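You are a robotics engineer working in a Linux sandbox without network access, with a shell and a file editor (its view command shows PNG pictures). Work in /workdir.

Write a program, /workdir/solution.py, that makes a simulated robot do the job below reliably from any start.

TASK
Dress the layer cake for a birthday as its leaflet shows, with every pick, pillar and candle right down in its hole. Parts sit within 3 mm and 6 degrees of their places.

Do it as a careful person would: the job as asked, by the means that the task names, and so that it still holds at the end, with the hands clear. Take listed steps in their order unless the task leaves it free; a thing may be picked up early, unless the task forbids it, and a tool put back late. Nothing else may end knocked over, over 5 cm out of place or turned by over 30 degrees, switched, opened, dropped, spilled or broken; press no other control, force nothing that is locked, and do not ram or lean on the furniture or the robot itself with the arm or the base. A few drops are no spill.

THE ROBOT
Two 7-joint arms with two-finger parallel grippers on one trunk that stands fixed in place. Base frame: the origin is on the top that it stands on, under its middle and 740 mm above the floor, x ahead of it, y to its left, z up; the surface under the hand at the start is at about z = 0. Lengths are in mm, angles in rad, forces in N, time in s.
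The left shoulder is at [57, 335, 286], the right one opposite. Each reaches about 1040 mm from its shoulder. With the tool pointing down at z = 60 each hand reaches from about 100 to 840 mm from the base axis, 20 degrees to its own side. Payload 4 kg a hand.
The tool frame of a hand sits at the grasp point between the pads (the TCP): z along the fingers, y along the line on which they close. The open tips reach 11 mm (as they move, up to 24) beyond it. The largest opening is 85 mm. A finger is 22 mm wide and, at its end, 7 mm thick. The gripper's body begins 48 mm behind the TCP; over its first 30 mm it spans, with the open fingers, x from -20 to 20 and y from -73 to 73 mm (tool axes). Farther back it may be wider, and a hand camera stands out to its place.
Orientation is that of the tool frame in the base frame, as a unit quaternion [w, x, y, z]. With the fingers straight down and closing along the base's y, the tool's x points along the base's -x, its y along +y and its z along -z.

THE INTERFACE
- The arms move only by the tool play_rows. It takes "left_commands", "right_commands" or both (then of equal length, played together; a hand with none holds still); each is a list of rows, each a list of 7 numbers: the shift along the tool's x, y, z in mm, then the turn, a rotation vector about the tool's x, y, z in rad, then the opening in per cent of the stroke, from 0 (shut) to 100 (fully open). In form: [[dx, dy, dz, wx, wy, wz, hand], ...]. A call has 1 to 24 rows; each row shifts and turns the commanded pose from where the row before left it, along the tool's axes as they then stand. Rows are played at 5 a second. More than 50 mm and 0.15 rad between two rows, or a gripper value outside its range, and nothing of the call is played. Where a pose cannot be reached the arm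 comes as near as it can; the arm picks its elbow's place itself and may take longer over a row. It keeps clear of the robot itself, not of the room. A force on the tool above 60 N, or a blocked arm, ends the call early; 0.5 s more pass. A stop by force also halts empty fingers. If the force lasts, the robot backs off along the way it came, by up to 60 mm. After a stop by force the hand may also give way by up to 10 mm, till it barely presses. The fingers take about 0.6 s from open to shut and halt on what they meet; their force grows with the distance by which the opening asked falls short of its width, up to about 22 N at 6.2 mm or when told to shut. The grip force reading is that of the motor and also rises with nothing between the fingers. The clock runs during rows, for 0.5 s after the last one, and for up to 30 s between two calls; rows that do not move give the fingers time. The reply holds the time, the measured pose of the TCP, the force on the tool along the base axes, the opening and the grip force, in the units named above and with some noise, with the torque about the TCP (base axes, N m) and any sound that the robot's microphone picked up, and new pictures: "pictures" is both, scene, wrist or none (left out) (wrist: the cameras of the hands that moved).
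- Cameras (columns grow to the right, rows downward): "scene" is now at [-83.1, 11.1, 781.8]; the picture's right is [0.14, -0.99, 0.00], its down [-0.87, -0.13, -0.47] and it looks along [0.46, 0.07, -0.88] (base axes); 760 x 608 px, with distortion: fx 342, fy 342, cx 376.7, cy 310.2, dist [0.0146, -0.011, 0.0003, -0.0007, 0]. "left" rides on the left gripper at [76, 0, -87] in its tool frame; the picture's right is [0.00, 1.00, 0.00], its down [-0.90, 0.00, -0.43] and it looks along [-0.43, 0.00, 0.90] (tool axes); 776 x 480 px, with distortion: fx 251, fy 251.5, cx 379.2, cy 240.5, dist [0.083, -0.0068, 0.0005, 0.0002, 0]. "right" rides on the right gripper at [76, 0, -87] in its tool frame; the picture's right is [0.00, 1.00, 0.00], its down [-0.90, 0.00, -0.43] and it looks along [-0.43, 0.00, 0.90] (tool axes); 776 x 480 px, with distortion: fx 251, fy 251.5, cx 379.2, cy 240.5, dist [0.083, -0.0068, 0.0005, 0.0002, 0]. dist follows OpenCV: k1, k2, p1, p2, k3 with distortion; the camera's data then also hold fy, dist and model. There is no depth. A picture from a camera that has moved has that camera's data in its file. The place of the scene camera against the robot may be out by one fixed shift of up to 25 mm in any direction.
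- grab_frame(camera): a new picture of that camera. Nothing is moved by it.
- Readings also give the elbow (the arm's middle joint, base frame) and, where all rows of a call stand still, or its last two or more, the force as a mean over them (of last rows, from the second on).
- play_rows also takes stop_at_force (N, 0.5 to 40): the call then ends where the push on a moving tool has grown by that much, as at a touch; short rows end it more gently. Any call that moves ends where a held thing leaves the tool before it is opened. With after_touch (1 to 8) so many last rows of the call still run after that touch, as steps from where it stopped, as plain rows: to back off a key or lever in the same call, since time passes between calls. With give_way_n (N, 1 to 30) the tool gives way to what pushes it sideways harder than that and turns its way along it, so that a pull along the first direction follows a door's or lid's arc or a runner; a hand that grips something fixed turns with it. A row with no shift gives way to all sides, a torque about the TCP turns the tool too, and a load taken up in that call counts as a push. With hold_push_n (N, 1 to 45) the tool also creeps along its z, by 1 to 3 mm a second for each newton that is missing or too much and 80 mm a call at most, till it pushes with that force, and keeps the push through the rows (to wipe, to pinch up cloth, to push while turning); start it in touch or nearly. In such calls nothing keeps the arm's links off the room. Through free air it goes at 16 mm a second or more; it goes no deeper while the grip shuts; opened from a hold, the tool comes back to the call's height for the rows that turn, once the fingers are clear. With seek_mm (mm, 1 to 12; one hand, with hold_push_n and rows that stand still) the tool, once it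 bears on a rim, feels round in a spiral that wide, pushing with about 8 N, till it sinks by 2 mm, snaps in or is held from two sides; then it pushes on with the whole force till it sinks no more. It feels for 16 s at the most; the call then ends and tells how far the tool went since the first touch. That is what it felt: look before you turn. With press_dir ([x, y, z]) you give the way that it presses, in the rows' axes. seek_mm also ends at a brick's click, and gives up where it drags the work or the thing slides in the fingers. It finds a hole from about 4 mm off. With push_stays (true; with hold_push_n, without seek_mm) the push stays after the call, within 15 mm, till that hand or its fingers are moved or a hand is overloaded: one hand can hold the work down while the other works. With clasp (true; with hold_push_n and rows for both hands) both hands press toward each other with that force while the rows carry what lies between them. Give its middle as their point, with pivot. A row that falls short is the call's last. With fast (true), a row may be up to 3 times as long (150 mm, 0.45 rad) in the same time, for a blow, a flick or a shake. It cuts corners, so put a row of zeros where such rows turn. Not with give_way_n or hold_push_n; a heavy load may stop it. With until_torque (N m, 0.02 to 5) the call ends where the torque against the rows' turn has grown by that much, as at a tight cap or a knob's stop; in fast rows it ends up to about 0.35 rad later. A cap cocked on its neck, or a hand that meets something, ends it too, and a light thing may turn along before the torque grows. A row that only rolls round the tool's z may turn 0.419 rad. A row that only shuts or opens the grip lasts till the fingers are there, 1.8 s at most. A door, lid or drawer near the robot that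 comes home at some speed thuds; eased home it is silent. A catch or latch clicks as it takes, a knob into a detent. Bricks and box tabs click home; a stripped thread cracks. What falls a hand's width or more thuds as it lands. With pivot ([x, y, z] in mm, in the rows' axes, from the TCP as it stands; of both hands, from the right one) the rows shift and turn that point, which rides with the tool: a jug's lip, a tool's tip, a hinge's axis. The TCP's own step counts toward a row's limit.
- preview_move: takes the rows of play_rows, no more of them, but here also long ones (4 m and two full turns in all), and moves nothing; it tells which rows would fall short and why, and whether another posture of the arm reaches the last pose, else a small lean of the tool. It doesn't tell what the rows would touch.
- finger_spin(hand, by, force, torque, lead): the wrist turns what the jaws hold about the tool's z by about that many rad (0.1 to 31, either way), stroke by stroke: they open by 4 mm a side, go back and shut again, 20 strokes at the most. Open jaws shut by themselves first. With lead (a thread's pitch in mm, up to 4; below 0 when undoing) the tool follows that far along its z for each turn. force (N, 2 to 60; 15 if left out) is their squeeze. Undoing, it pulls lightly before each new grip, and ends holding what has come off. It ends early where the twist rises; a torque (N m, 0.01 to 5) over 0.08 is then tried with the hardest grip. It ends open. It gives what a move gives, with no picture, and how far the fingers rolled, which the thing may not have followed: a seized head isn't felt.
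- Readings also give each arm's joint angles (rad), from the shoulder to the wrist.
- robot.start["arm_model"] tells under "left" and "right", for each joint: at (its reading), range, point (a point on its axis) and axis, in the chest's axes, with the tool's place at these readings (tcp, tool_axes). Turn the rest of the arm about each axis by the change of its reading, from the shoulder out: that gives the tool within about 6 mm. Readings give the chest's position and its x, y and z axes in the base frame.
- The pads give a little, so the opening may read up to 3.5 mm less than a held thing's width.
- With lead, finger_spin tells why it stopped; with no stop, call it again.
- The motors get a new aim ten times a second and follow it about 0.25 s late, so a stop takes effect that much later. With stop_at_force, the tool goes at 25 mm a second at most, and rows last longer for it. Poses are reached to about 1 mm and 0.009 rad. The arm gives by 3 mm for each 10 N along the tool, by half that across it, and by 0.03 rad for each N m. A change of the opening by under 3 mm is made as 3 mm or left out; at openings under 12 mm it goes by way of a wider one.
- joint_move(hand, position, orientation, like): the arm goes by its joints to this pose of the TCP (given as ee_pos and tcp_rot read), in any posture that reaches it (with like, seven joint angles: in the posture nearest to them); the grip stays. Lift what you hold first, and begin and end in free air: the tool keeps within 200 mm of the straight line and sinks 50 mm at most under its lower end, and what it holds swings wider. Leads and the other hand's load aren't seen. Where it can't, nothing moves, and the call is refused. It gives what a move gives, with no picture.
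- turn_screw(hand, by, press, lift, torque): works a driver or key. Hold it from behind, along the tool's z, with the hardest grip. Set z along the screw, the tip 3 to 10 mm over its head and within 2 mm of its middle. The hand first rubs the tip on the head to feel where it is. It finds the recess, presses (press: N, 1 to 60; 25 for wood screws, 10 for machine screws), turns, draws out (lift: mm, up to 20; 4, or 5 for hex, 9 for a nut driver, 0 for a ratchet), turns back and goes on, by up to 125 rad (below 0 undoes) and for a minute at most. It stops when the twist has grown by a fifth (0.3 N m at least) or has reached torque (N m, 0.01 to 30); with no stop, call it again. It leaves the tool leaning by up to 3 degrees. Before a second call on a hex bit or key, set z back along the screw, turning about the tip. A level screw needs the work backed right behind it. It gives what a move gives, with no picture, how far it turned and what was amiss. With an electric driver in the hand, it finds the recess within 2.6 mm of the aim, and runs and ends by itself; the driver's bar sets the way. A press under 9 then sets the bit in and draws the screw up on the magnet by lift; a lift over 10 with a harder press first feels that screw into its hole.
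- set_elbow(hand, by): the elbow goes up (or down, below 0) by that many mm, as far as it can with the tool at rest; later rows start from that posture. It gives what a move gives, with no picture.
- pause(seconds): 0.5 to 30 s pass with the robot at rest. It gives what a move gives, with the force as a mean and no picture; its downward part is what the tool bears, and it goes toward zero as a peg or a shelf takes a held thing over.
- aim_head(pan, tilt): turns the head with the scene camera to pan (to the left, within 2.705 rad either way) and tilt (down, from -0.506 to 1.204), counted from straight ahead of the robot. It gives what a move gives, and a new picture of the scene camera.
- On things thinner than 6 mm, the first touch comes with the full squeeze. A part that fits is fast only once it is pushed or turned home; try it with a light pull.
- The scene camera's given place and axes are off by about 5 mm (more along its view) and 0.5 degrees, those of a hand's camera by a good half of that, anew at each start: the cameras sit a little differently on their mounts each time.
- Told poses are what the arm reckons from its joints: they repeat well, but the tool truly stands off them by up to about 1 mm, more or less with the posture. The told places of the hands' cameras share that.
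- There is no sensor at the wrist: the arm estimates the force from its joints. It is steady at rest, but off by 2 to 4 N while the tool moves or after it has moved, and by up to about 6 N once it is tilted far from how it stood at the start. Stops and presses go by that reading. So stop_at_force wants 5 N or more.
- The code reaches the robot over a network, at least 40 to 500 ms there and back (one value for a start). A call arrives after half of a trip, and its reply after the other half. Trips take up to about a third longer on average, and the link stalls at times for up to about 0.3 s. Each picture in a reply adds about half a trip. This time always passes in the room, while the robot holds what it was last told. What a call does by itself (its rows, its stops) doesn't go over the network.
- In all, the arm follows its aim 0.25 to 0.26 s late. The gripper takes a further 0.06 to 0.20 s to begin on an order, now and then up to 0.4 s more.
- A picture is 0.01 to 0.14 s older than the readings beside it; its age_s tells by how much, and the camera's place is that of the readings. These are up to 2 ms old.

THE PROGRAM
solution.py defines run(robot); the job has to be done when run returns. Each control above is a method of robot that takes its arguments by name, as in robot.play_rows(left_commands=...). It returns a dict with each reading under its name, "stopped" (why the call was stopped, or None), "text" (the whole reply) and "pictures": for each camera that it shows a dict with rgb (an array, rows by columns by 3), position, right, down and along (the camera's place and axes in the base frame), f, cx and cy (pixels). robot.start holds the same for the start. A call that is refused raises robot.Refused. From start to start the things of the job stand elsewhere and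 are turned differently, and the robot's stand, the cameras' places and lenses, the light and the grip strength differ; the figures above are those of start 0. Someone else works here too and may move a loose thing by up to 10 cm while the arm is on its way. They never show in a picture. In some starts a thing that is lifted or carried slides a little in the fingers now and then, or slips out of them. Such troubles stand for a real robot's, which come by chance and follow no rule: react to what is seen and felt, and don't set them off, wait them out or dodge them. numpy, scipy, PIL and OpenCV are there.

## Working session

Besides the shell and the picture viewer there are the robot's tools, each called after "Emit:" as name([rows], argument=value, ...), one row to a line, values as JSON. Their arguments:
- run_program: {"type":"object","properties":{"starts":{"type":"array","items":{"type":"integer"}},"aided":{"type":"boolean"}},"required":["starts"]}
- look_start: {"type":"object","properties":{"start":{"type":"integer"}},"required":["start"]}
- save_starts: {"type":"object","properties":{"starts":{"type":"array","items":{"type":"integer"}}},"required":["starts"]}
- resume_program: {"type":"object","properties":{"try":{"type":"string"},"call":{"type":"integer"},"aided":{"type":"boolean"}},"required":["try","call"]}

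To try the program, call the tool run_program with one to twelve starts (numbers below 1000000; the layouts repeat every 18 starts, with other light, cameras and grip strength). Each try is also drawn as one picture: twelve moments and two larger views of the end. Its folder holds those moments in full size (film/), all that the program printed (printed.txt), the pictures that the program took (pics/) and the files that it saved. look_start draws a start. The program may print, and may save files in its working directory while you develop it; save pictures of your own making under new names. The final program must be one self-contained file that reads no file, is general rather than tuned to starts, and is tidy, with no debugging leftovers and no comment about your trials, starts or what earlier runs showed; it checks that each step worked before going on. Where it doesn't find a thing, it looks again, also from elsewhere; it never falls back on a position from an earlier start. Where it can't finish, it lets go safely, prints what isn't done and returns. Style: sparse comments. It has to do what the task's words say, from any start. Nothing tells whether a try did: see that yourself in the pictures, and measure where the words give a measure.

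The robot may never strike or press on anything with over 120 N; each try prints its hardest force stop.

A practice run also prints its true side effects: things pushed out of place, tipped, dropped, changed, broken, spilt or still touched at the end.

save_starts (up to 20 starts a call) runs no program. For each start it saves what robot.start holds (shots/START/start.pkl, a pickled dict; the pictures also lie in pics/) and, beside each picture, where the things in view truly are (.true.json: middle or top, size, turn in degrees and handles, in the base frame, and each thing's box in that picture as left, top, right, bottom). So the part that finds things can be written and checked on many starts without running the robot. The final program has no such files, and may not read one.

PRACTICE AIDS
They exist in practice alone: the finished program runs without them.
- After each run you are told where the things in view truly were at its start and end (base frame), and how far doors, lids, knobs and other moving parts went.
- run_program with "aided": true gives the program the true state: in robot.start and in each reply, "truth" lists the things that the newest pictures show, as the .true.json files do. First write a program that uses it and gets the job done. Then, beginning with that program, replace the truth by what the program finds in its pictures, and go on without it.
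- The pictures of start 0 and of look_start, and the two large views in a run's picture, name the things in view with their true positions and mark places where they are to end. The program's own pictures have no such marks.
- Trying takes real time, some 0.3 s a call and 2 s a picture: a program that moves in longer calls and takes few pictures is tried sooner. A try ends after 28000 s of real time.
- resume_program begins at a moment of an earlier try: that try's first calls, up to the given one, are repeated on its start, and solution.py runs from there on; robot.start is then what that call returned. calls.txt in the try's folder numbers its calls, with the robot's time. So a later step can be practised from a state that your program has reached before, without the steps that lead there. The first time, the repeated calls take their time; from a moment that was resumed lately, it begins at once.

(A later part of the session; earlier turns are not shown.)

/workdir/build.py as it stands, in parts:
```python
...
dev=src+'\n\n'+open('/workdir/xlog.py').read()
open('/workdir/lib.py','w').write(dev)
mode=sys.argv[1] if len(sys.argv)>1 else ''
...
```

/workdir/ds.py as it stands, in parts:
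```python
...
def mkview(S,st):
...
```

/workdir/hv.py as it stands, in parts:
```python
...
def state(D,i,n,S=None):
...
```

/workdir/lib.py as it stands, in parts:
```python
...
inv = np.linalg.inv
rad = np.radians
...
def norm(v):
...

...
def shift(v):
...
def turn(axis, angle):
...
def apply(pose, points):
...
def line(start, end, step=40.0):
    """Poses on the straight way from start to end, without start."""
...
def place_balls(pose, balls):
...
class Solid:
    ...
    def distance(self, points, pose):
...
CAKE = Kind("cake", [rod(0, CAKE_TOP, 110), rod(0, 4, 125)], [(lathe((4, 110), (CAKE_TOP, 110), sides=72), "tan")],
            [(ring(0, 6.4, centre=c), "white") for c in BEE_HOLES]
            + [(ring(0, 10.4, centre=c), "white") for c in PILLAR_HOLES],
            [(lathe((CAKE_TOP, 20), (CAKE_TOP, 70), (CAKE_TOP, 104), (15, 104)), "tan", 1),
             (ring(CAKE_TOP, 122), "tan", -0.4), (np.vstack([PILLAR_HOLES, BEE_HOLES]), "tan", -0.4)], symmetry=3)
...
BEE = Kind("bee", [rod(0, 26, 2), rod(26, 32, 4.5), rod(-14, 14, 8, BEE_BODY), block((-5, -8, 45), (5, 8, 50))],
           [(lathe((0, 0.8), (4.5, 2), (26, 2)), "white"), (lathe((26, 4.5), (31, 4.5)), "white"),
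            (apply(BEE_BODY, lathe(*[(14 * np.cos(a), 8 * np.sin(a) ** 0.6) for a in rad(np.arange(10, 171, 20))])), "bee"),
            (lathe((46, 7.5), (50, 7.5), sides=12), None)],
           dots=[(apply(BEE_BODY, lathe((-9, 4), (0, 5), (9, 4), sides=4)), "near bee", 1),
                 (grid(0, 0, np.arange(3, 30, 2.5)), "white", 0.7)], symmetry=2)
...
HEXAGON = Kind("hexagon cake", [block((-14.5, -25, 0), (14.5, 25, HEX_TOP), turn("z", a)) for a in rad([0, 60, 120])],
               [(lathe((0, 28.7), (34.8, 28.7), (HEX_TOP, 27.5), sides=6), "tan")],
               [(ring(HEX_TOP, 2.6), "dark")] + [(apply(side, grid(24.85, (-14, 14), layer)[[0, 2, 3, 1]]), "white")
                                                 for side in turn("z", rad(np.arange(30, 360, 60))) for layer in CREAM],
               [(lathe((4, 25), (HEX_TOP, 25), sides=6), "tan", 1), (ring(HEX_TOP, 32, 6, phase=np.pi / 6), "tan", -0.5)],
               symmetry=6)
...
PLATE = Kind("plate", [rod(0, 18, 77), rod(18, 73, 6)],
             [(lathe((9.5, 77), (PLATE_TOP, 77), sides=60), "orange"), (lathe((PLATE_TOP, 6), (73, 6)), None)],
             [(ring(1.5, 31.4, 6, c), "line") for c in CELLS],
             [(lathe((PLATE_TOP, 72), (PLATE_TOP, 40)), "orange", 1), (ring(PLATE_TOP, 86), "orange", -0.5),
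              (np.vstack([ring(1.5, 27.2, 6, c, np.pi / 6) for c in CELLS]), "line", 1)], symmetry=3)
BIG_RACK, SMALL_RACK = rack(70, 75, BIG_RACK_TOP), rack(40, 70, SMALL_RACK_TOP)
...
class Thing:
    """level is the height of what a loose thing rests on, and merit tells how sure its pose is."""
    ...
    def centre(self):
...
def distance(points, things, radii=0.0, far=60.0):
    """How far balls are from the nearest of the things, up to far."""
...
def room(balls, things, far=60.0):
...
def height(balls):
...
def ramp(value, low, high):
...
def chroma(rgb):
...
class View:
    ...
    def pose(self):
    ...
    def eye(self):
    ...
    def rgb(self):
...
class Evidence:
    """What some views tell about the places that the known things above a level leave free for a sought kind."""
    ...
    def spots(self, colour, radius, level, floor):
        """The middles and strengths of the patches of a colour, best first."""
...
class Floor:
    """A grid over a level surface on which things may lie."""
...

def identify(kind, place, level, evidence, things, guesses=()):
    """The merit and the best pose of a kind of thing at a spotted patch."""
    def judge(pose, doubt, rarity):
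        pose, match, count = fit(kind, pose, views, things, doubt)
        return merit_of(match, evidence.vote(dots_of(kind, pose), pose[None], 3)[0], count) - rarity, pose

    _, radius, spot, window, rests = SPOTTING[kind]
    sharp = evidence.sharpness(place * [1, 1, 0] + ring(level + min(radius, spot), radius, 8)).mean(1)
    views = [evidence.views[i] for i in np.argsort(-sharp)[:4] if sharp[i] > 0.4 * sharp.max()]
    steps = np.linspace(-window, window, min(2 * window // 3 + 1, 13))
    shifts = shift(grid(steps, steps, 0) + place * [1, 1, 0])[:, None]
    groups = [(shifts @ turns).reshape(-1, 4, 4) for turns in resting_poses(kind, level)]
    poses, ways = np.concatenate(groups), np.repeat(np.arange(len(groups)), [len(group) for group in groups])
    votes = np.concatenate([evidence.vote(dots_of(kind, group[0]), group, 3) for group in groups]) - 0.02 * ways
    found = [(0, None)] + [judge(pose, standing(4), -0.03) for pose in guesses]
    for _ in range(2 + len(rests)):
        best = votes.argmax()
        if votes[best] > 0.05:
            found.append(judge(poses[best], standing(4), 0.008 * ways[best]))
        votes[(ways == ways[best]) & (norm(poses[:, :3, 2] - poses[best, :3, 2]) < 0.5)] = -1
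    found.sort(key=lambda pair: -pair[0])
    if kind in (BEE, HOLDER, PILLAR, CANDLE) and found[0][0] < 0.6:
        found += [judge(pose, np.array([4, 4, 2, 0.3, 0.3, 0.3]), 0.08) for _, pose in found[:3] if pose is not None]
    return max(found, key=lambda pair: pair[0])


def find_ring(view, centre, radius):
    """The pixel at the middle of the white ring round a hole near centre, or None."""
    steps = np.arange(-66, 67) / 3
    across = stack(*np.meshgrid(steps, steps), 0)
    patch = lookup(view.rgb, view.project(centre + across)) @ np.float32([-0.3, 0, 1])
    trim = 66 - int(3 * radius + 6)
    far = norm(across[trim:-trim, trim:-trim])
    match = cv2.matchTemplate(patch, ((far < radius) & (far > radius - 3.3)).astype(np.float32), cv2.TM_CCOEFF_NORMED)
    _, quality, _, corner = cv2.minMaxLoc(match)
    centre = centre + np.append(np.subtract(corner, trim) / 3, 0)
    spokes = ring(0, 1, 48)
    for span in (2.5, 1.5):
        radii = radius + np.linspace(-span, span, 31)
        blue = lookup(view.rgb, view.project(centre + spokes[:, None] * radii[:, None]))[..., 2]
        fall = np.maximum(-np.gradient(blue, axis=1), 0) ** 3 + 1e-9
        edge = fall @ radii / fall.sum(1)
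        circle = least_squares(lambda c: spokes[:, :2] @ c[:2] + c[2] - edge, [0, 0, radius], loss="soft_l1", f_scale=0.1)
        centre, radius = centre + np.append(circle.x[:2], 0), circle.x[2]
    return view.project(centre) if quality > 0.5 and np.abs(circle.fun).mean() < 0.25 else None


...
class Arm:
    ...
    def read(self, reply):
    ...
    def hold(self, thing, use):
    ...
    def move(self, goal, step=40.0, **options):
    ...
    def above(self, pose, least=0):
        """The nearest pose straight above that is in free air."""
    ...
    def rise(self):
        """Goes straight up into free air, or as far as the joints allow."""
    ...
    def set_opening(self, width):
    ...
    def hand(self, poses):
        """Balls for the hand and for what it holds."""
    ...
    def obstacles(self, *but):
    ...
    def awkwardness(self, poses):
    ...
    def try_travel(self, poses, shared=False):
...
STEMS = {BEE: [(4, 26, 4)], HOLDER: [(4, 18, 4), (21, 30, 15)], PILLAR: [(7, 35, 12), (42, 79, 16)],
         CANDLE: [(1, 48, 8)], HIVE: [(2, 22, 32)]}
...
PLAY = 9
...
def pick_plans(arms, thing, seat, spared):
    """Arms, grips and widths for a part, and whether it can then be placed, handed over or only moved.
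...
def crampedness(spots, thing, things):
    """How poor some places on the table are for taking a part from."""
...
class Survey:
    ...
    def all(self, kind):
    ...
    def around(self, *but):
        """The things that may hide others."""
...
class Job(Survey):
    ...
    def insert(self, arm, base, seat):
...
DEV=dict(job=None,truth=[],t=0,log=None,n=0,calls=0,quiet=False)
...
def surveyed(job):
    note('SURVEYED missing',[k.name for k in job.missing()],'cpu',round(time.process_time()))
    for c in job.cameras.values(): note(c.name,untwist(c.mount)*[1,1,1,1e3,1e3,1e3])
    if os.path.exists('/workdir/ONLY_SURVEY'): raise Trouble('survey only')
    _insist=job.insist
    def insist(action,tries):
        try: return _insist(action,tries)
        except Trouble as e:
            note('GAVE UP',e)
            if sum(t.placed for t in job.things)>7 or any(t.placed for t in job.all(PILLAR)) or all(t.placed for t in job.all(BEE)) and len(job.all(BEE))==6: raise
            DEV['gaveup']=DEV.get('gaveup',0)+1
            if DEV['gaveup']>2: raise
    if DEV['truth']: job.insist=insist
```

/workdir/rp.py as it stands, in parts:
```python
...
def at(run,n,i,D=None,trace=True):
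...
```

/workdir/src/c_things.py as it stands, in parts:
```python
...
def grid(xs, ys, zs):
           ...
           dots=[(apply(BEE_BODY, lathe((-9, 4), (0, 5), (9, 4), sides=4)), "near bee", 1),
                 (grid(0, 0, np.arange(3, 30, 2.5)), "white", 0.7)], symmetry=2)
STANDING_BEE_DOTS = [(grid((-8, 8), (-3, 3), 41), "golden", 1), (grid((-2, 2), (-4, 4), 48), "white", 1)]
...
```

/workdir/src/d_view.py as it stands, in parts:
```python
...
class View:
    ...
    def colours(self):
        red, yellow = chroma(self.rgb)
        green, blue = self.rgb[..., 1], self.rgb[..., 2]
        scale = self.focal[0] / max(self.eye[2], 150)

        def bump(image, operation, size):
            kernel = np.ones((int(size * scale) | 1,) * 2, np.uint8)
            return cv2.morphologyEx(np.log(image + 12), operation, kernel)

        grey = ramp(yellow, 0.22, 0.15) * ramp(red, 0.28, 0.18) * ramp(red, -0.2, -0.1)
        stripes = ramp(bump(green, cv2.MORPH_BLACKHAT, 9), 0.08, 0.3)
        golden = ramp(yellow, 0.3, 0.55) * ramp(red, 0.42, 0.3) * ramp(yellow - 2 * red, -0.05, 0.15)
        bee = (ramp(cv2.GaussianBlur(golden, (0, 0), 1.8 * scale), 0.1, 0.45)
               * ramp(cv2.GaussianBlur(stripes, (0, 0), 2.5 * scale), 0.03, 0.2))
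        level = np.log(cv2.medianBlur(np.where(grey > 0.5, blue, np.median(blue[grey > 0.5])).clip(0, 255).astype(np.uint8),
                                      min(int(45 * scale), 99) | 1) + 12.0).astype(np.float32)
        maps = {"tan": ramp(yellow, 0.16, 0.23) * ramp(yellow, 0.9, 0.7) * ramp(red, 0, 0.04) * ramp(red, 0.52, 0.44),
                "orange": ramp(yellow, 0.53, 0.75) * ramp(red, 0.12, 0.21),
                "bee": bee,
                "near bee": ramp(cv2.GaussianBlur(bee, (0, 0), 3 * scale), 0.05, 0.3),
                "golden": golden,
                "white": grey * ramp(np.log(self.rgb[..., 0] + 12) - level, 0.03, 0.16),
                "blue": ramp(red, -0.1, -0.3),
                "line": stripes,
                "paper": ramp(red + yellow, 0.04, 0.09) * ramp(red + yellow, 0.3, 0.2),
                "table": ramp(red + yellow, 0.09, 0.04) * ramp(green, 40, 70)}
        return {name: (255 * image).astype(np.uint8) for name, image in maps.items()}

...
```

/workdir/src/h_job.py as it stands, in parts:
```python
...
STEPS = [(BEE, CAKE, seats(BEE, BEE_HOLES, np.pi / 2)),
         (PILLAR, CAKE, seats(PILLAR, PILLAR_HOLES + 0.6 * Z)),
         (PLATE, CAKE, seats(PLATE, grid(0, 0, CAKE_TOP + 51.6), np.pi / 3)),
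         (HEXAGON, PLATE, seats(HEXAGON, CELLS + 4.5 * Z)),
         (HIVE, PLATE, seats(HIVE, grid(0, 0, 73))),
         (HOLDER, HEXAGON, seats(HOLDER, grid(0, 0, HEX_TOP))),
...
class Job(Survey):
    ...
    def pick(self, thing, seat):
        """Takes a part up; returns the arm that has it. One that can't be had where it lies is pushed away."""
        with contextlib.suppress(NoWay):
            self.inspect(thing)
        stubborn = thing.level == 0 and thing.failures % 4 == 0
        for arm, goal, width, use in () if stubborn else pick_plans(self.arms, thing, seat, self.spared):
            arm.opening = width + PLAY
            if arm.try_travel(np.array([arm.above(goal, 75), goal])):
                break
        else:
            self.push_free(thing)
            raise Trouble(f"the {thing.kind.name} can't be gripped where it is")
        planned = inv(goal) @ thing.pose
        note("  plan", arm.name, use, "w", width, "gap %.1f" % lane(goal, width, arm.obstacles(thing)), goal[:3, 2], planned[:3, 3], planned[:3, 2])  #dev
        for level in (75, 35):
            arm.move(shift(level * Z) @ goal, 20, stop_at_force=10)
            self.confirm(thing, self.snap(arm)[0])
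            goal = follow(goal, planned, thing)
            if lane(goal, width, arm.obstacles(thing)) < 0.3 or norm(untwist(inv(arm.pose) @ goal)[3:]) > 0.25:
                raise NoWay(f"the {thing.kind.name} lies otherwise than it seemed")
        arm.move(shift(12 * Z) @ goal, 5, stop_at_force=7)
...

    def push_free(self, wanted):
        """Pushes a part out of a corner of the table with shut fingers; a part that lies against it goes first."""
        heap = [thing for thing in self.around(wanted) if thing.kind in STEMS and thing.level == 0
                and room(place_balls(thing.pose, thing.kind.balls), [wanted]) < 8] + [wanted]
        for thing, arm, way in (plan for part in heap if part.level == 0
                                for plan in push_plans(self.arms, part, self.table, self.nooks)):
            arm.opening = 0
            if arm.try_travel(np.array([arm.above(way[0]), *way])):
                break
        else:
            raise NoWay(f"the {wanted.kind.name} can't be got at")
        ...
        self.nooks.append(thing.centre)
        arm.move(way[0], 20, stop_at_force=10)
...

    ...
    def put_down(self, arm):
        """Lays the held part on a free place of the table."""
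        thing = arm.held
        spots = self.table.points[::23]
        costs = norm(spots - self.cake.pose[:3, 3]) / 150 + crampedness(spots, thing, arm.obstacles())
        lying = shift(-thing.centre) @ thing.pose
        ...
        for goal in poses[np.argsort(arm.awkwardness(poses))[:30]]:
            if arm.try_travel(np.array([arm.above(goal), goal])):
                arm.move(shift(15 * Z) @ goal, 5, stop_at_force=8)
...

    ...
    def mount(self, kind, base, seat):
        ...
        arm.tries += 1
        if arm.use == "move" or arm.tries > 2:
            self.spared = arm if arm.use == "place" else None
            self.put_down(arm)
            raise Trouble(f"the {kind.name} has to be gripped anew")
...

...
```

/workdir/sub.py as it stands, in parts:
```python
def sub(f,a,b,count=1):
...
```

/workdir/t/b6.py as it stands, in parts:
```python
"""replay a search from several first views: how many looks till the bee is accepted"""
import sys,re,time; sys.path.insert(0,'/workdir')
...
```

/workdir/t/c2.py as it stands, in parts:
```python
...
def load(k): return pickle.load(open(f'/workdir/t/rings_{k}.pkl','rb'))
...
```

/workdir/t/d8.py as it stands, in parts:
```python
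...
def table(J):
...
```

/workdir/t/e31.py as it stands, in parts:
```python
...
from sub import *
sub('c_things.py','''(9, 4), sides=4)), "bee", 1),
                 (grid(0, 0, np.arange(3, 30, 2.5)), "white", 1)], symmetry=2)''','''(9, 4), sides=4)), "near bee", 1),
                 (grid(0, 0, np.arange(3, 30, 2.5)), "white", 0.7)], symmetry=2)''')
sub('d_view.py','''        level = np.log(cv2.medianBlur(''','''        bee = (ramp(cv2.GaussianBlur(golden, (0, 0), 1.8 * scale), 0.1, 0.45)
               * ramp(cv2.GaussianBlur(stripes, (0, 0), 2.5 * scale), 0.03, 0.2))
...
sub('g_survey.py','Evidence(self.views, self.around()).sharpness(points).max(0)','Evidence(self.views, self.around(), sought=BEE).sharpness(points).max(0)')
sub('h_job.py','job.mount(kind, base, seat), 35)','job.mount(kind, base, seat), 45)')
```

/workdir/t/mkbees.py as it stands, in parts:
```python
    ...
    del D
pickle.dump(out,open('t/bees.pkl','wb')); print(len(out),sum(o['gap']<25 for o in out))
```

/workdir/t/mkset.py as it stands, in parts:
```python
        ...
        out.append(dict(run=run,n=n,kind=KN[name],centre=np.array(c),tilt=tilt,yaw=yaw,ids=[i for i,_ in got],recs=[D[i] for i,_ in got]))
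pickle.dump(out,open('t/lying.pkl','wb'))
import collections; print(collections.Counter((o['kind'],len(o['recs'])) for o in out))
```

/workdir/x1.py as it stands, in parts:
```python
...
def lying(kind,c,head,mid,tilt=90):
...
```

```bash
cd /workdir && cat > t/i2.py <<'E'
import sys,os; sys.path.insert(0,'/workdir')
from hv import *
import inspect as I
DEV['quiet']=True
var=sys.argv[1]
src=open('/workdir/lib.py').read()
if 's' in var:
    lo,hi,size=eval(os.environ.get('S','0.08,0.22,9'))
    old=View.colours.func
    def colours(self):
        m=old(self); red,yellow=chroma(self.rgb); scale=self.focal[0]/max(self.eye[2],150)
        grey=ramp(yellow,0.22,0.15)*ramp(red,0.28,0.18)*ramp(red,-0.2,-0.1)
        top=cv2.morphologyEx(np.log(self.rgb[...,0]+12),cv2.MORPH_TOPHAT,np.ones((int(size*scale)|1,)*2,np.uint8))
        m['spike']=np.maximum(m['white'],(255*grey*ramp(top,lo,hi)).astype(np.uint8)); return m
    View.colours=functools.cached_property(colours); View.colours.__set_name__(View,'colours')
    BEE.dots[1]=(BEE.dots[1][0],'spike',BEE.dots[1][2])
if 'p' in var:
    s=src[src.index('def identify('):src.index('def find_ring(')]
    s=s.replace("- rarity, pose","- rarity - 0.5 * sunk(pose), pose").replace("- 0.02 * ways","- 0.02 * ways - sunk(poses)")
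    s=s.replace("    def judge(",'''    def sunk(poses):
        return (distance(apply(poses, kind.balls[::3, :3]), [t for t in things if t.kind in (BIG_RACK,SMALL_RACK,CAKE,HEXAGON,PLATE)], far=0.0) < -2).mean(-1) * (level == 0)

    def judge(''')
    exec(s,vars(lib))
cases=pickle.load(open('t/bees.pkl','rb'))
if 'f' in var: cases=[dict(o,gap=60) for o in pickle.load(open('t/lying.pkl','rb')) if o['kind']=='BEE'][::2]
S=None; ok=acc=wrong=tot=0; line=[]
for o in cases:
    for k in range(len(o['recs'])):
        S=state(o['recs'],k,o['n'],S); v=mkview(S,o['recs'][k]); c=o['centre']
        things=[t for t in S.around() if t.kind is not BEE or norm(t.centre-c)>32]
        ev=Evidence([v],things,0,BEE); floor=Floor(0,lambda p:norm((p-c)[...,:2])<32)
        sp=ev.spots('bee',9,9,floor); tot+=1
        if not sp: line.append('%s/%d/%d:-'%(o['run'],o['n'],o['ids'][k])); continue
        me,po=lib.identify(BEE,sp[0][0],0,ev,things)
        good=po is not None and norm(Thing(BEE,po).centre-c)<6
        ok+=good; acc+=good and me>.36; wrong+=(not good) and me>.3
        if not good or me<=.36: line.append('%s/%d/%d:%s%.2f'%(o['run'],o['n'],o['ids'][k],'' if good else 'X',me))
print(var,os.environ.get('S',''),'views',tot,'right pose',ok,'accepted',acc,'wrong>0.3',wrong); print('   ',' '.join(line))
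E
(python t/i2.py 0; python t/i2.py s; python t/i2.py f) > t/o1.txt 2>&1 & (python t/i2.py p; python t/i2.py sp; python t/i2.py fsp) > t/o2.txt 2>&1; wait; cat t/o1.txt t/o2.txt
```

```text
0  views 124 right pose 98 accepted 90 wrong>0.3 12
    027/115/100:0.29 027/118/49:- 027/118/50:X0.38 027/131/23:X0.58 028/117/60:X0.13 028/117/209:X0.18 028/117/218:X0.19 028/117/225:X0.25 028/117/257:X0.20 028/117/387:X0.33 028/128/21:X0.20 028/128/100:X0.51 028/128/101:X0.44 029/117/108:0.32 029/117/117:0.34 029/117/233:X0.17 029/128/24:0.29 029/135/39:X0.26 029/135/50:0.27 029/135/182:0.27 029/146/25:X0.32 030/149/131:X0.64 030/153/55:X0.13 030/153/89:X0.56 030/153/97:X0.29 030/153/99:0.26 030/153/148:0.35 030/153/170:X0.29 030/153/172:X0.26 030/158/37:X0.55 030/158/408:X0.29 030/158/762:X0.32 030/161/55:X0.48 030/161/72:X0.51
s  views 124 right pose 103 accepted 96 wrong>0.3 10
    027/115/100:X0.29 027/118/49:- 027/118/50:X0.39 027/131/23:X0.58 028/117/60:X0.13 028/117/209:X0.18 028/117/218:X0.19 028/117/225:0.33 028/117/257:X0.20 028/128/21:X0.20 028/128/100:X0.52 029/117/38:X0.51 029/117/117:0.34 029/117/233:X0.17 029/128/24:0.30 029/128/29:X0.50 029/128/63:X0.44 029/135/50:0.28 030/149/131:X0.64 030/153/55:X0.13 030/153/97:0.30 030/153/99:0.33 030/153/148:0.35 030/153/172:X0.26 030/158/408:X0.29 030/158/762:X0.32 030/161/55:X0.48 030/161/72:X0.51
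f  views 79 right pose 70 accepted 69 wrong>0.3 8
    019/2/28:X0.49 019/2/30:X0.41 019/2/62:X0.30 019/2/119:X0.45 019/2/120:X0.35 012/74/19:X0.50 012/74/27:X0.46 012/77/17:X0.65 012/77/21:X0.41 013/87/283:0.19
p  views 124 right pose 98 accepted 87 wrong>0.3 14
    027/115/100:0.29 027/118/49:- 027/118/50:X0.38 027/131/23:X0.58 028/117/60:X0.12 028/117/209:X0.18 028/117/218:0.24 028/117/225:X0.25 028/117/229:X0.55 028/117/257:X0.18 028/117/387:X0.30 028/128/21:X0.20 028/128/100:X0.51 028/128/101:X0.44 029/117/108:0.32 029/117/117:0.31 029/117/233:0.21 029/117/359:0.26 029/128/24:0.29 029/128/29:X0.51 029/135/39:X0.26 029/135/50:0.27 029/135/182:0.27 030/149/131:X0.64 030/153/55:X0.08 030/153/89:X0.56 030/153/97:X0.29 030/153/99:0.35 030/153/148:0.35 030/153/159:X0.29 030/153/170:X0.31 030/153/172:X0.24 030/158/37:X0.55 030/158/408:X0.29 030/158/762:X0.32 030/161/55:X0.48 030/161/72:X0.51
sp  views 124 right pose 103 accepted 94 wrong>0.3 11
    027/115/100:X0.29 027/118/49:- 027/118/50:X0.39 027/131/23:X0.58 028/117/60:X0.12 028/117/209:X0.18 028/117/218:0.24 028/117/225:0.33 028/117/229:X0.55 028/117/257:X0.18 028/128/21:X0.20 028/128/100:X0.52 029/117/38:X0.51 029/117/117:0.31 029/117/233:0.21 029/128/24:0.30 029/128/29:X0.50 029/128/63:X0.44 029/135/50:0.28 030/149/131:X0.64 030/153/55:X0.08 030/153/97:0.30 030/153/99:0.33 030/153/148:0.35 030/153/159:X0.29 030/153/172:X0.25 030/158/408:X0.29 030/158/762:X0.32 030/161/55:X0.48 030/161/72:X0.51
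fsp  views 79 right pose 73 accepted 72 wrong>0.3 6
    019/2/30:X0.46 019/2/107:X0.51 019/2/159:X0.41 012/74/21:X0.41 012/77/17:X0.65 012/77/21:X0.42 013/87/283:0.19
```

```bash
cd /workdir && (S=0.05,0.15,9 python t/i2.py s; S=0.08,0.22,12 python t/i2.py s; python t/i2.py fs) > t/o1.txt 2>&1 & (S=0.12,0.3,12 python t/i2.py s; S=0.04,0.2,7 python t/i2.py s; S=0.05,0.15,9 python t/i2.py fs) > t/o2.txt 2>&1; wait; cat t/o1.txt t/o2.txt
```

```text
s 0.05,0.15,9 views 124 right pose 102 accepted 96 wrong>0.3 11
    027/115/100:X0.29 027/118/49:- 027/118/50:X0.40 027/131/23:X0.58 028/117/60:X0.13 028/117/209:X0.18 028/117/218:X0.19 028/117/225:0.33 028/117/257:X0.20 028/128/21:X0.20 028/128/100:X0.52 029/117/117:0.34 029/117/233:X0.17 029/128/24:0.31 029/128/29:X0.50 029/128/63:X0.44 029/135/50:0.30 030/149/131:X0.66 030/153/55:X0.13 030/153/97:X0.32 030/153/99:0.34 030/153/148:0.35 030/153/172:X0.27 030/158/39:X0.48 030/158/408:X0.29 030/158/762:X0.32 030/161/55:X0.48 030/161/72:X0.51
s 0.08,0.22,12 views 124 right pose 103 accepted 96 wrong>0.3 10
    027/115/100:X0.29 027/118/49:- 027/118/50:X0.39 027/131/23:X0.58 028/117/60:X0.13 028/117/209:X0.18 028/117/218:X0.19 028/117/225:0.33 028/117/257:X0.20 028/128/21:X0.20 028/128/100:X0.52 029/117/38:X0.51 029/117/117:0.34 029/117/233:X0.17 029/128/24:0.30 029/128/29:X0.50 029/128/63:X0.44 029/135/50:0.30 030/149/131:X0.64 030/153/55:X0.13 030/153/97:0.30 030/153/99:0.33 030/153/148:0.35 030/153/172:X0.26 030/158/408:X0.29 030/158/762:X0.32 030/161/55:X0.48 030/161/72:X0.51
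fs  views 79 right pose 72 accepted 71 wrong>0.3 7
    019/2/30:X0.46 019/2/107:X0.51 019/2/119:X0.45 019/2/159:X0.41 012/74/21:X0.41 012/77/17:X0.65 012/77/21:X0.42 013/87/283:0.19
s 0.12,0.3,12 views 124 right pose 103 accepted 96 wrong>0.3 10
    027/115/100:X0.29 027/118/49:- 027/118/50:X0.38 027/131/23:X0.58 028/117/60:X0.13 028/117/209:X0.18 028/117/218:X0.19 028/117/225:0.32 028/117/257:X0.20 028/128/21:X0.20 028/128/100:X0.52 029/117/117:0.34 029/117/233:X0.17 029/128/24:0.30 029/128/29:X0.50 029/128/63:X0.44 029/135/50:0.27 029/135/190:X0.36 030/149/131:X0.64 030/153/55:X0.13 030/153/97:0.29 030/153/99:0.33 030/153/148:0.35 030/153/172:X0.26 030/158/408:X0.29 030/158/762:X0.32 030/161/55:X0.48 030/161/72:X0.51
s 0.04,0.2,7 views 124 right pose 105 accepted 97 wrong>0.3 9
    027/115/100:0.29 027/118/49:- 027/118/50:X0.39 027/131/23:X0.58 028/117/60:X0.13 028/117/209:X0.18 028/117/218:X0.19 028/117/225:0.33 028/117/257:X0.20 028/128/21:X0.20 028/128/100:X0.51 029/117/38:X0.51 029/117/117:0.34 029/117/233:X0.17 029/128/24:0.30 029/128/63:X0.44 029/135/50:0.27 030/149/131:X0.64 030/153/55:X0.13 030/153/97:0.31 030/153/99:0.34 030/153/148:0.35 030/153/172:X0.27 030/158/408:X0.29 030/158/762:X0.32 030/161/55:X0.48 030/161/72:X0.51
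fs 0.05,0.15,9 views 79 right pose 72 accepted 71 wrong>0.3 7
    019/2/30:X0.46 019/2/107:X0.51 019/2/119:X0.45 019/2/159:X0.41 012/74/21:X0.42 012/77/17:X0.65 012/77/21:X0.42 013/87/283:0.19
```

```bash
cd /workdir && python - <<'E'
from sub import sub
sub('d_view.py','''        maps = {"tan":''','''        white = grey * ramp(np.log(self.rgb[..., 0] + 12) - level, 0.03, 0.16)
        maps = {"tan":''')
sub('d_view.py','''                "white": grey * ramp(np.log(self.rgb[..., 0] + 12) - level, 0.03, 0.16),
''','''                "white": white,
                "spike": np.maximum(white, grey * ramp(bump(self.rgb[..., 0], cv2.MORPH_TOPHAT, 8), 0.05, 0.2)),
''')
sub('c_things.py','''(grid(0, 0, np.arange(3, 30, 2.5)), "white", 0.7)]''','''(grid(0, 0, np.arange(3, 30, 2.5)), "spike", 0.7)]''')
E
python build.py && python t/i1.py; cat rp.py | head -30; cat t/q13.py | head -30
```

```text
172 true m 0.71 n 35 vote 0.51 ['0.67', '0.29'] [385. 251.   6.] | best 0.35 (array([392., 229.,  18.]), array([-0.21,  0.67, -0.71]))
173 true m 0.64 n 33 vote 0.64 ['0.83', '0.37'] [385. 251.   6.] | best 0.45 (array([385., 251.,   6.]), array([ 0.31, -0.93,  0.19]))
176 true m 0.60 n 37 vote 0.37 ['0.61', '0.02'] [383. 250.   6.] | best 0.38 (array([385., 249.,   8.]), array([ 0.56, -0.83, -0.  ]))
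179 true m 0.76 n 45 vote 0.90 ['0.83', '1.00'] [384. 249.   6.] | best 0.60 (array([383., 249.,   6.]), array([ 0.35, -0.92,  0.19]))
192 true m 0.78 n 49 vote 0.93 ['0.88', '1.00'] [384. 250.   6.] | best 0.65 (array([384., 250.,   6.]), array([ 0.34, -0.92,  0.19]))
197 true m 0.68 n 62 vote 0.85 ['0.75', '1.00'] [384. 249.   6.] | best 0.55 (array([384., 246.,   6.]), array([ 0.32, -0.93,  0.19]))
266 true m 0.74 n 33 vote 0.63 ['0.50', '0.81'] [384. 250.   6.] | best 0.43 (array([383., 250.,   6.]), array([ 0.31, -0.93,  0.19]))
270 true m 0.56 n 35 vote 0.30 ['0.78', '-0.39'] [385. 251.   6.] | best 0.35 (array([395., 237.,   8.]), array([-0.99,  0.11,  0.  ]))
294 true m 0.71 n 44 vote 0.81 ['0.85', '0.75'] [385. 250.   6.] | best 0.53 (array([384., 250.,   8.]), array([ 0.34, -0.94,  0.  ]))
295 true m 0.46 n 30 vote 0.28 ['0.50', '-0.02'] [384. 251.   6.] | best 0.29 (array([403., 232.,   6.]), array([-0.89,  0.41,  0.19]))
[ 0.34 -0.93  0.16]
"""replay planning from a recorded state: J=at(run,n,i)"""
import lib,fake,sys
from hv import *
def at(run,n,i,D=None,trace=True):
    D=D or data(run,n); F=fake.Fake(n%18); J=state(D,i,n,Job(F))
    for a in J.arms: F.q[a.name]=a.q.copy(); F.w[a.name]=a.width; a.aim=a.pose; a.opening=0 if a.held else a.width
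    c=J.all(NEXT_PLACE)[0].pose; fixed=[J.things[0],J.leaflet]
    J.table=Floor(0,lambda p:(distance(p+12*Z,fixed)>-6)&(norm(p)<850)&(distance(p,[Thing(WORK_PLACE,c)])<0))
    rep=F.rep; w0={a.name:a.width for a in J.arms}
    def rep2():
        o=rep()
        for a in J.arms:
            if a.held: o[a.name+'_gripper_width']=w0[a.name]
        return o
    F.rep=rep2
    for t in J.things:
        if t.kind in COUNTS and not t.placed and not (t.kind in RACK_SEATS and t.pose[2,2]>0.9): t.level=0
        t.merit=.8
    J.D=D
    return J
_ot=Arm.travel
def trace():
    def tr(s,poses,shared=False):
        try: _ot(s,poses,shared); print('  travel ok',s.name,poses[0][:3,3].round(),shared)
        except NoWay as e:
            g=s.posture_for(poses,shared); g2=s.posture_for(poses,True)
            ends=np.array([s.q]+([g] if g is not None else []))
            print('  FAIL',s.name,'from',s.pose[:3,3].round(),s.pose[:3,2],'to',poses[0][:3,3].round(),poses[0][:3,2],shared,str(e)[-12:],'post',g is not None,g2 is not None,'room',s.free_room(ends,False),s.free_room(ends,True),'other',s.other.pose[:3,3].round(),sys._getframe(2).f_code.co_name,'slack',slack(s.q).round(2)); raise
    Arm.travel=tr
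import sys,time; sys.path.insert(0,'/workdir')
from rp import *
# cake yaw choice on recorded calibration views
for run,n in (('024',16),('024',12),('024',13),('024',15)):
    D=data(run,n); J=at(run,n,20,D); true=J.cake.pose.copy()
    for name,idx in (('left',range(4,9)),('right',range(9,14))):
        V=[mkview(J,D[k]) for k in idx]
        assert all(v.camera.name==name for v in V),[v.camera.name for v in V]
        J.cameras[name].mount=np.eye(4)
        out=[]
        for off in ((0,0),(12,-9),(-15,10)):
            p0=true@shift((*off,0))@turn('z',rad(60+2))
            steps=np.arange(-30,31,2.0); poses=p0@shift(grid(steps,steps,0))
            pose=poses[Evidence(V[:1],[]).vote(CAKE.dots[:2],poses).argmax()]
            p=fit(CAKE_SHAPE,pose,V[:1],[],standing(8,0.001),spans=(8,6,4,3))[0]
            out.append(((p-true)[:2,3].round(1).tolist(),[sum(len(rings_in(v,q,[])) for v in V) for q in p@turn('z',rad([0,60]))]))
        print(n,name,out)
```

```bash
cd /workdir && python - <<'E'
from sub import sub
sub('h_job.py','''        """Takes a part up; returns the arm that has it. One that can't be had where it lies is pushed away."""
''','''        """Takes a part up; returns the arm that has it.

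        One that can't be had where it lies is pushed away. Where that is no help, the plate beside it is taken instead."""
''')
sub('h_job.py','''        else:
            self.push_free(thing)
            raise''','''        else:
            for plate in self.all(PLATE):
                if plate.failures < 2 and self.hems_in(plate, thing):
                    plate.failures += 1
                    return self.pick(plate, seat)
            self.push_free(thing)
            raise''')
sub('h_job.py','''    def push_free(self, wanted):
''','''    def hems_in(self, plate, thing):
        tried = thing.failures > 1 or any(norm(nook - thing.centre) < 120 for nook in self.nooks)
        return (tried and not plate.placed and thing.kind in STEMS and thing.level == 0
                and room(place_balls(thing.pose, thing.kind.balls), [plate]) < 30)

    def push_free(self, wanted):
''')
sub('h_job.py','''        if arm.use == "move" or arm.tries > 2:
            self.spared = arm if arm.use == "place" else None
''','''        if arm.use == "move" or arm.tries > 2 or arm.held.kind is not kind:
            self.spared = arm if arm.use == "place" and arm.tries > 2 else None
''')
sub('h_job.py','''        spots = self.table.points[::23]
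''','''        inner = ndimage.binary_erosion(self.table.inside, iterations=int(thing.kind.radius / self.table.step))
        spots = self.table.points[inner[self.table.inside]][::23]
''')
E
python build.py && cat > t/i3.py <<'E'
import sys,time; sys.path.insert(0,'/workdir')
from rp import *
DEV['quiet']=True
for run,n,i in (('030',153,156),('030',149,40),('030',158,40),('030',148,40),('030',161,40),('030',151,50),('029',135,40),('029',139,40),('029',156,40),('028',120,40),('028',121,40),('028',123,40)):
    J=at(run,n,i); p=J.all(PLATE)
    if not p or any(a.held for a in J.arms): print(n,'skip'); continue
    p=p[0]; old=p.centre.round(); t=time.time(); seat=J.cake.pose@STEPS[0][2][0]
    for arm,goal,width,use in pick_plans(J.arms,p,seat,None):
        arm.opening=width+PLAY
        if arm.try_travel(np.array([arm.above(goal,75),goal])): break
    else: print(n,'no plan'); continue
    t1=time.time()-t
    arm.move(goal); arm.set_opening(12); arm.hold(p,use); arm.rise(); g=arm.grip
    rel=J.release; got=[]
    J.release=lambda a:(got.append(a.held.centre),rel(a))
    try: J.put_down(arm)
    except Trouble as e: print(n,'FAIL',e); continue
    p.pose=shift(got[0]-p.kind.centre)
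    plan=next(iter(pick_plans(J.arms,p,J.cake.pose@STEPS[2][2][0],None)),[None]*4)
    print(n,old,arm.name,use,'->',got[0].round(),'gap %.0f'%(distance(got[0]*[1,1,0]+10*Z,J.around(),far=300.)-77),'then',plan[0] and plan[0].name,plan[3],'cpu %.0f %.0f'%(t1,time.time()-t))
E
python t/i3.py
```

```text
153 FAIL there is no free place for the plate
149 [482. 370.  36.] left place -> [520. 345.  29.] gap 82 then left place cpu 0 0
158 FAIL there is no free place for the plate
148 FAIL there is no free place for the plate
161 skip
151 [549. 325.  36.] left place -> [530. 305.  28.] gap 71 then left place cpu 0 0
135 FAIL there is no free place for the plate
139 FAIL there is no free place for the plate
156 [644. 169.  36.] left place -> [415. 570.  29.] gap 104 then left place cpu 1 1
120 skip
121 FAIL there is no free place for the plate
123 FAIL there is no free place for the plate
```

```bash
cd /workdir && python - <<'E'
from sub import sub
sub('h_job.py','''        spots = self.table.points[inner[self.table.inside]][::23]
''','''        spots = self.table.points[inner[self.table.inside]][::23]
        spots = spots[distance(spots + 10 * Z, arm.obstacles(), far=200.0) > thing.kind.radius]
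''')
E
python build.py && sed -i 's/except Trouble as e: print(n,.FAIL.,e); continue/except Trouble as e:\n        print(n,"FAIL",e); import traceback; tb=e.__traceback__.tb_next.tb_frame.f_locals; print(len(tb["spots"]),len(tb["poses"]),tb["spots"][np.argsort(tb["costs"])[:3]],arm.awkwardness(tb["poses"]).min() if len(tb["poses"]) else ""); continue/' t/i3.py && python t/i3.py
```

```text
153 FAIL there is no free place for the plate
65 329 [[574. 228.   0.]
 [556. 219.   0.]
 [565. 225.   0.]] 0.4813719051242224
149 [482. 370.  36.] left place -> [496. 324.  29.] gap 72 then left place cpu 0 0
158 [475. 206.  36.] left place -> [503. 235.  29.] gap 42 then left place cpu 0 0
148 FAIL there is no free place for the plate
72 360 [[ 553. -396.    0.]
 [ 541. -411.    0.]
 [ 553. -402.    0.]] 58.68851547444422
161 skip
151 [549. 325.  36.] left place -> [533. 329.  28.] gap 70 then left place cpu 0 0
135 [461. 214.  36.] left place -> [562. 232.  28.] gap 45 then left place cpu 0 0
139 FAIL there is no free place for the plate
99 360 [[ 367. -483.    0.]
 [ 346. -492.    0.]
 [ 343. -498.    0.]] 58.69316204305177
156 [644. 169.  36.] left place -> [640. 186.  29.] gap 69 then left place cpu 1 1
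120 skip
121 [460. 215.  36.] left place -> [505. 183.  28.] gap 38 then left place cpu 0 0
123 [557. 438.  36.] left place -> [571. 490.  28.] gap 78 then left place cpu 0 0
```

```bash
cd /workdir && python - <<'E'
from sub import sub,between
s=open('src/h_job.py').read()
a=s.index('        spots = self.table.points[inner'); b=s.index('            if arm.try_travel(np.array([arm.above(goal), goal])):')
s=s[:a]+'''        spots = self.table.points[inner[self.table.inside]][::47]
        spots = spots[distance(spots + 10 * Z, arm.obstacles(), far=200.0) > thing.kind.radius]
        lying = shift(-thing.centre) @ thing.pose
        if arm.pose[2, 2] > -0.45:
            lying = turn("y", np.pi) @ arm.grip
        poses = turn("z", rad(np.arange(0, 360, 30))) @ lying @ inv(arm.grip)
        poses = shift(spots + (0.5 - height(arm.hand(poses[0]))) * Z)[:, None] @ poses
        costs = norm(spots - self.cake.pose[:3, 3]) / 150 + crampedness(spots, thing, arm.obstacles())
        poses, costs = poses[np.argsort(costs)[:200]], np.sort(costs)[:200]
        costs = costs[:, None] + np.array([arm.awkwardness(row) + 50 * (room(arm.hand(row), arm.obstacles()) < 15) for row in poses])
        for i in np.argsort(costs.min(1))[:min(50, (costs.min(1) < 40).sum())]:
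            goal = poses[i, costs[i].argmin()]
'''+s[b:]
open('src/h_job.py','w').write(s)
E
python build.py && sed -i 's/; import traceback.*continue/; continue/' t/i3.py && python t/i3.py; sed -n '/def put_down/,/def recover/p' src/h_job.py
```

```text
153 [460. 216.  36.] right move -> [112. 158.  30.] gap 46 then right place cpu 1 3
149 [482. 370.  36.] left place -> [517. 360.  29.] gap 82 then left place cpu 0 0
158 [475. 206.  36.] left place -> [551. 268.  29.] gap 69 then left place cpu 0 0
148 [460. 315.  36.] left move -> [608. 338.  29.] gap 39 then left place cpu 1 1
161 skip
151 [549. 325.  36.] left place -> [521. 305.  28.] gap 69 then left place cpu 0 0
135 [461. 214.  36.] left place -> [583. 235.  28.] gap 60 then left place cpu 0 0
139 [460. 215.  36.] left place -> [490. 192.  29.] gap 39 then left place cpu 0 0
156 [644. 169.  36.] left place -> [388. 567.  29.] gap 100 then left place cpu 1 1
120 skip
121 [460. 215.  36.] left place -> [511. 192.  28.] gap 44 then left place cpu 0 0
123 [557. 438.  36.] left place -> [568. 472.  28.] gap 81 then left place cpu 0 0
    def put_down(self, arm):
        """Lays the held part on a free place of the table."""
        thing = arm.held
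        inner = ndimage.binary_erosion(self.table.inside, iterations=int(thing.kind.radius / self.table.step))
        spots = self.table.points[inner[self.table.inside]][::47]
        spots = spots[distance(spots + 10 * Z, arm.obstacles(), far=200.0) > thing.kind.radius]
        lying = shift(-thing.centre) @ thing.pose
        if arm.pose[2, 2] > -0.45:
            lying = turn("y", np.pi) @ arm.grip
        poses = turn("z", rad(np.arange(0, 360, 30))) @ lying @ inv(arm.grip)
        poses = shift(spots + (0.5 - height(arm.hand(poses[0]))) * Z)[:, None] @ poses
        costs = norm(spots - self.cake.pose[:3, 3]) / 150 + crampedness(spots, thing, arm.obstacles())
        poses, costs = poses[np.argsort(costs)[:200]], np.sort(costs)[:200]
        costs = costs[:, None] + np.array([arm.awkwardness(row) + 50 * (room(arm.hand(row), arm.obstacles()) < 15) for row in poses])
        for i in np.argsort(costs.min(1))[:min(50, (costs.min(1) < 40).sum())]:
            goal = poses[i, costs[i].argmin()]
            if arm.try_travel(np.array([arm.above(goal), goal])):
                arm.move(shift(15 * Z) @ goal, 5, stop_at_force=8)
                arm.play(line(arm.aim, goal, 1.5), stop_at_force=5)
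                self.forget(thing, thing.centre)
                self.release(arm)
                return arm.rise()
        raise NoWay(f"there is no free place for the {thing.kind.name}")

    def recover(self):
```

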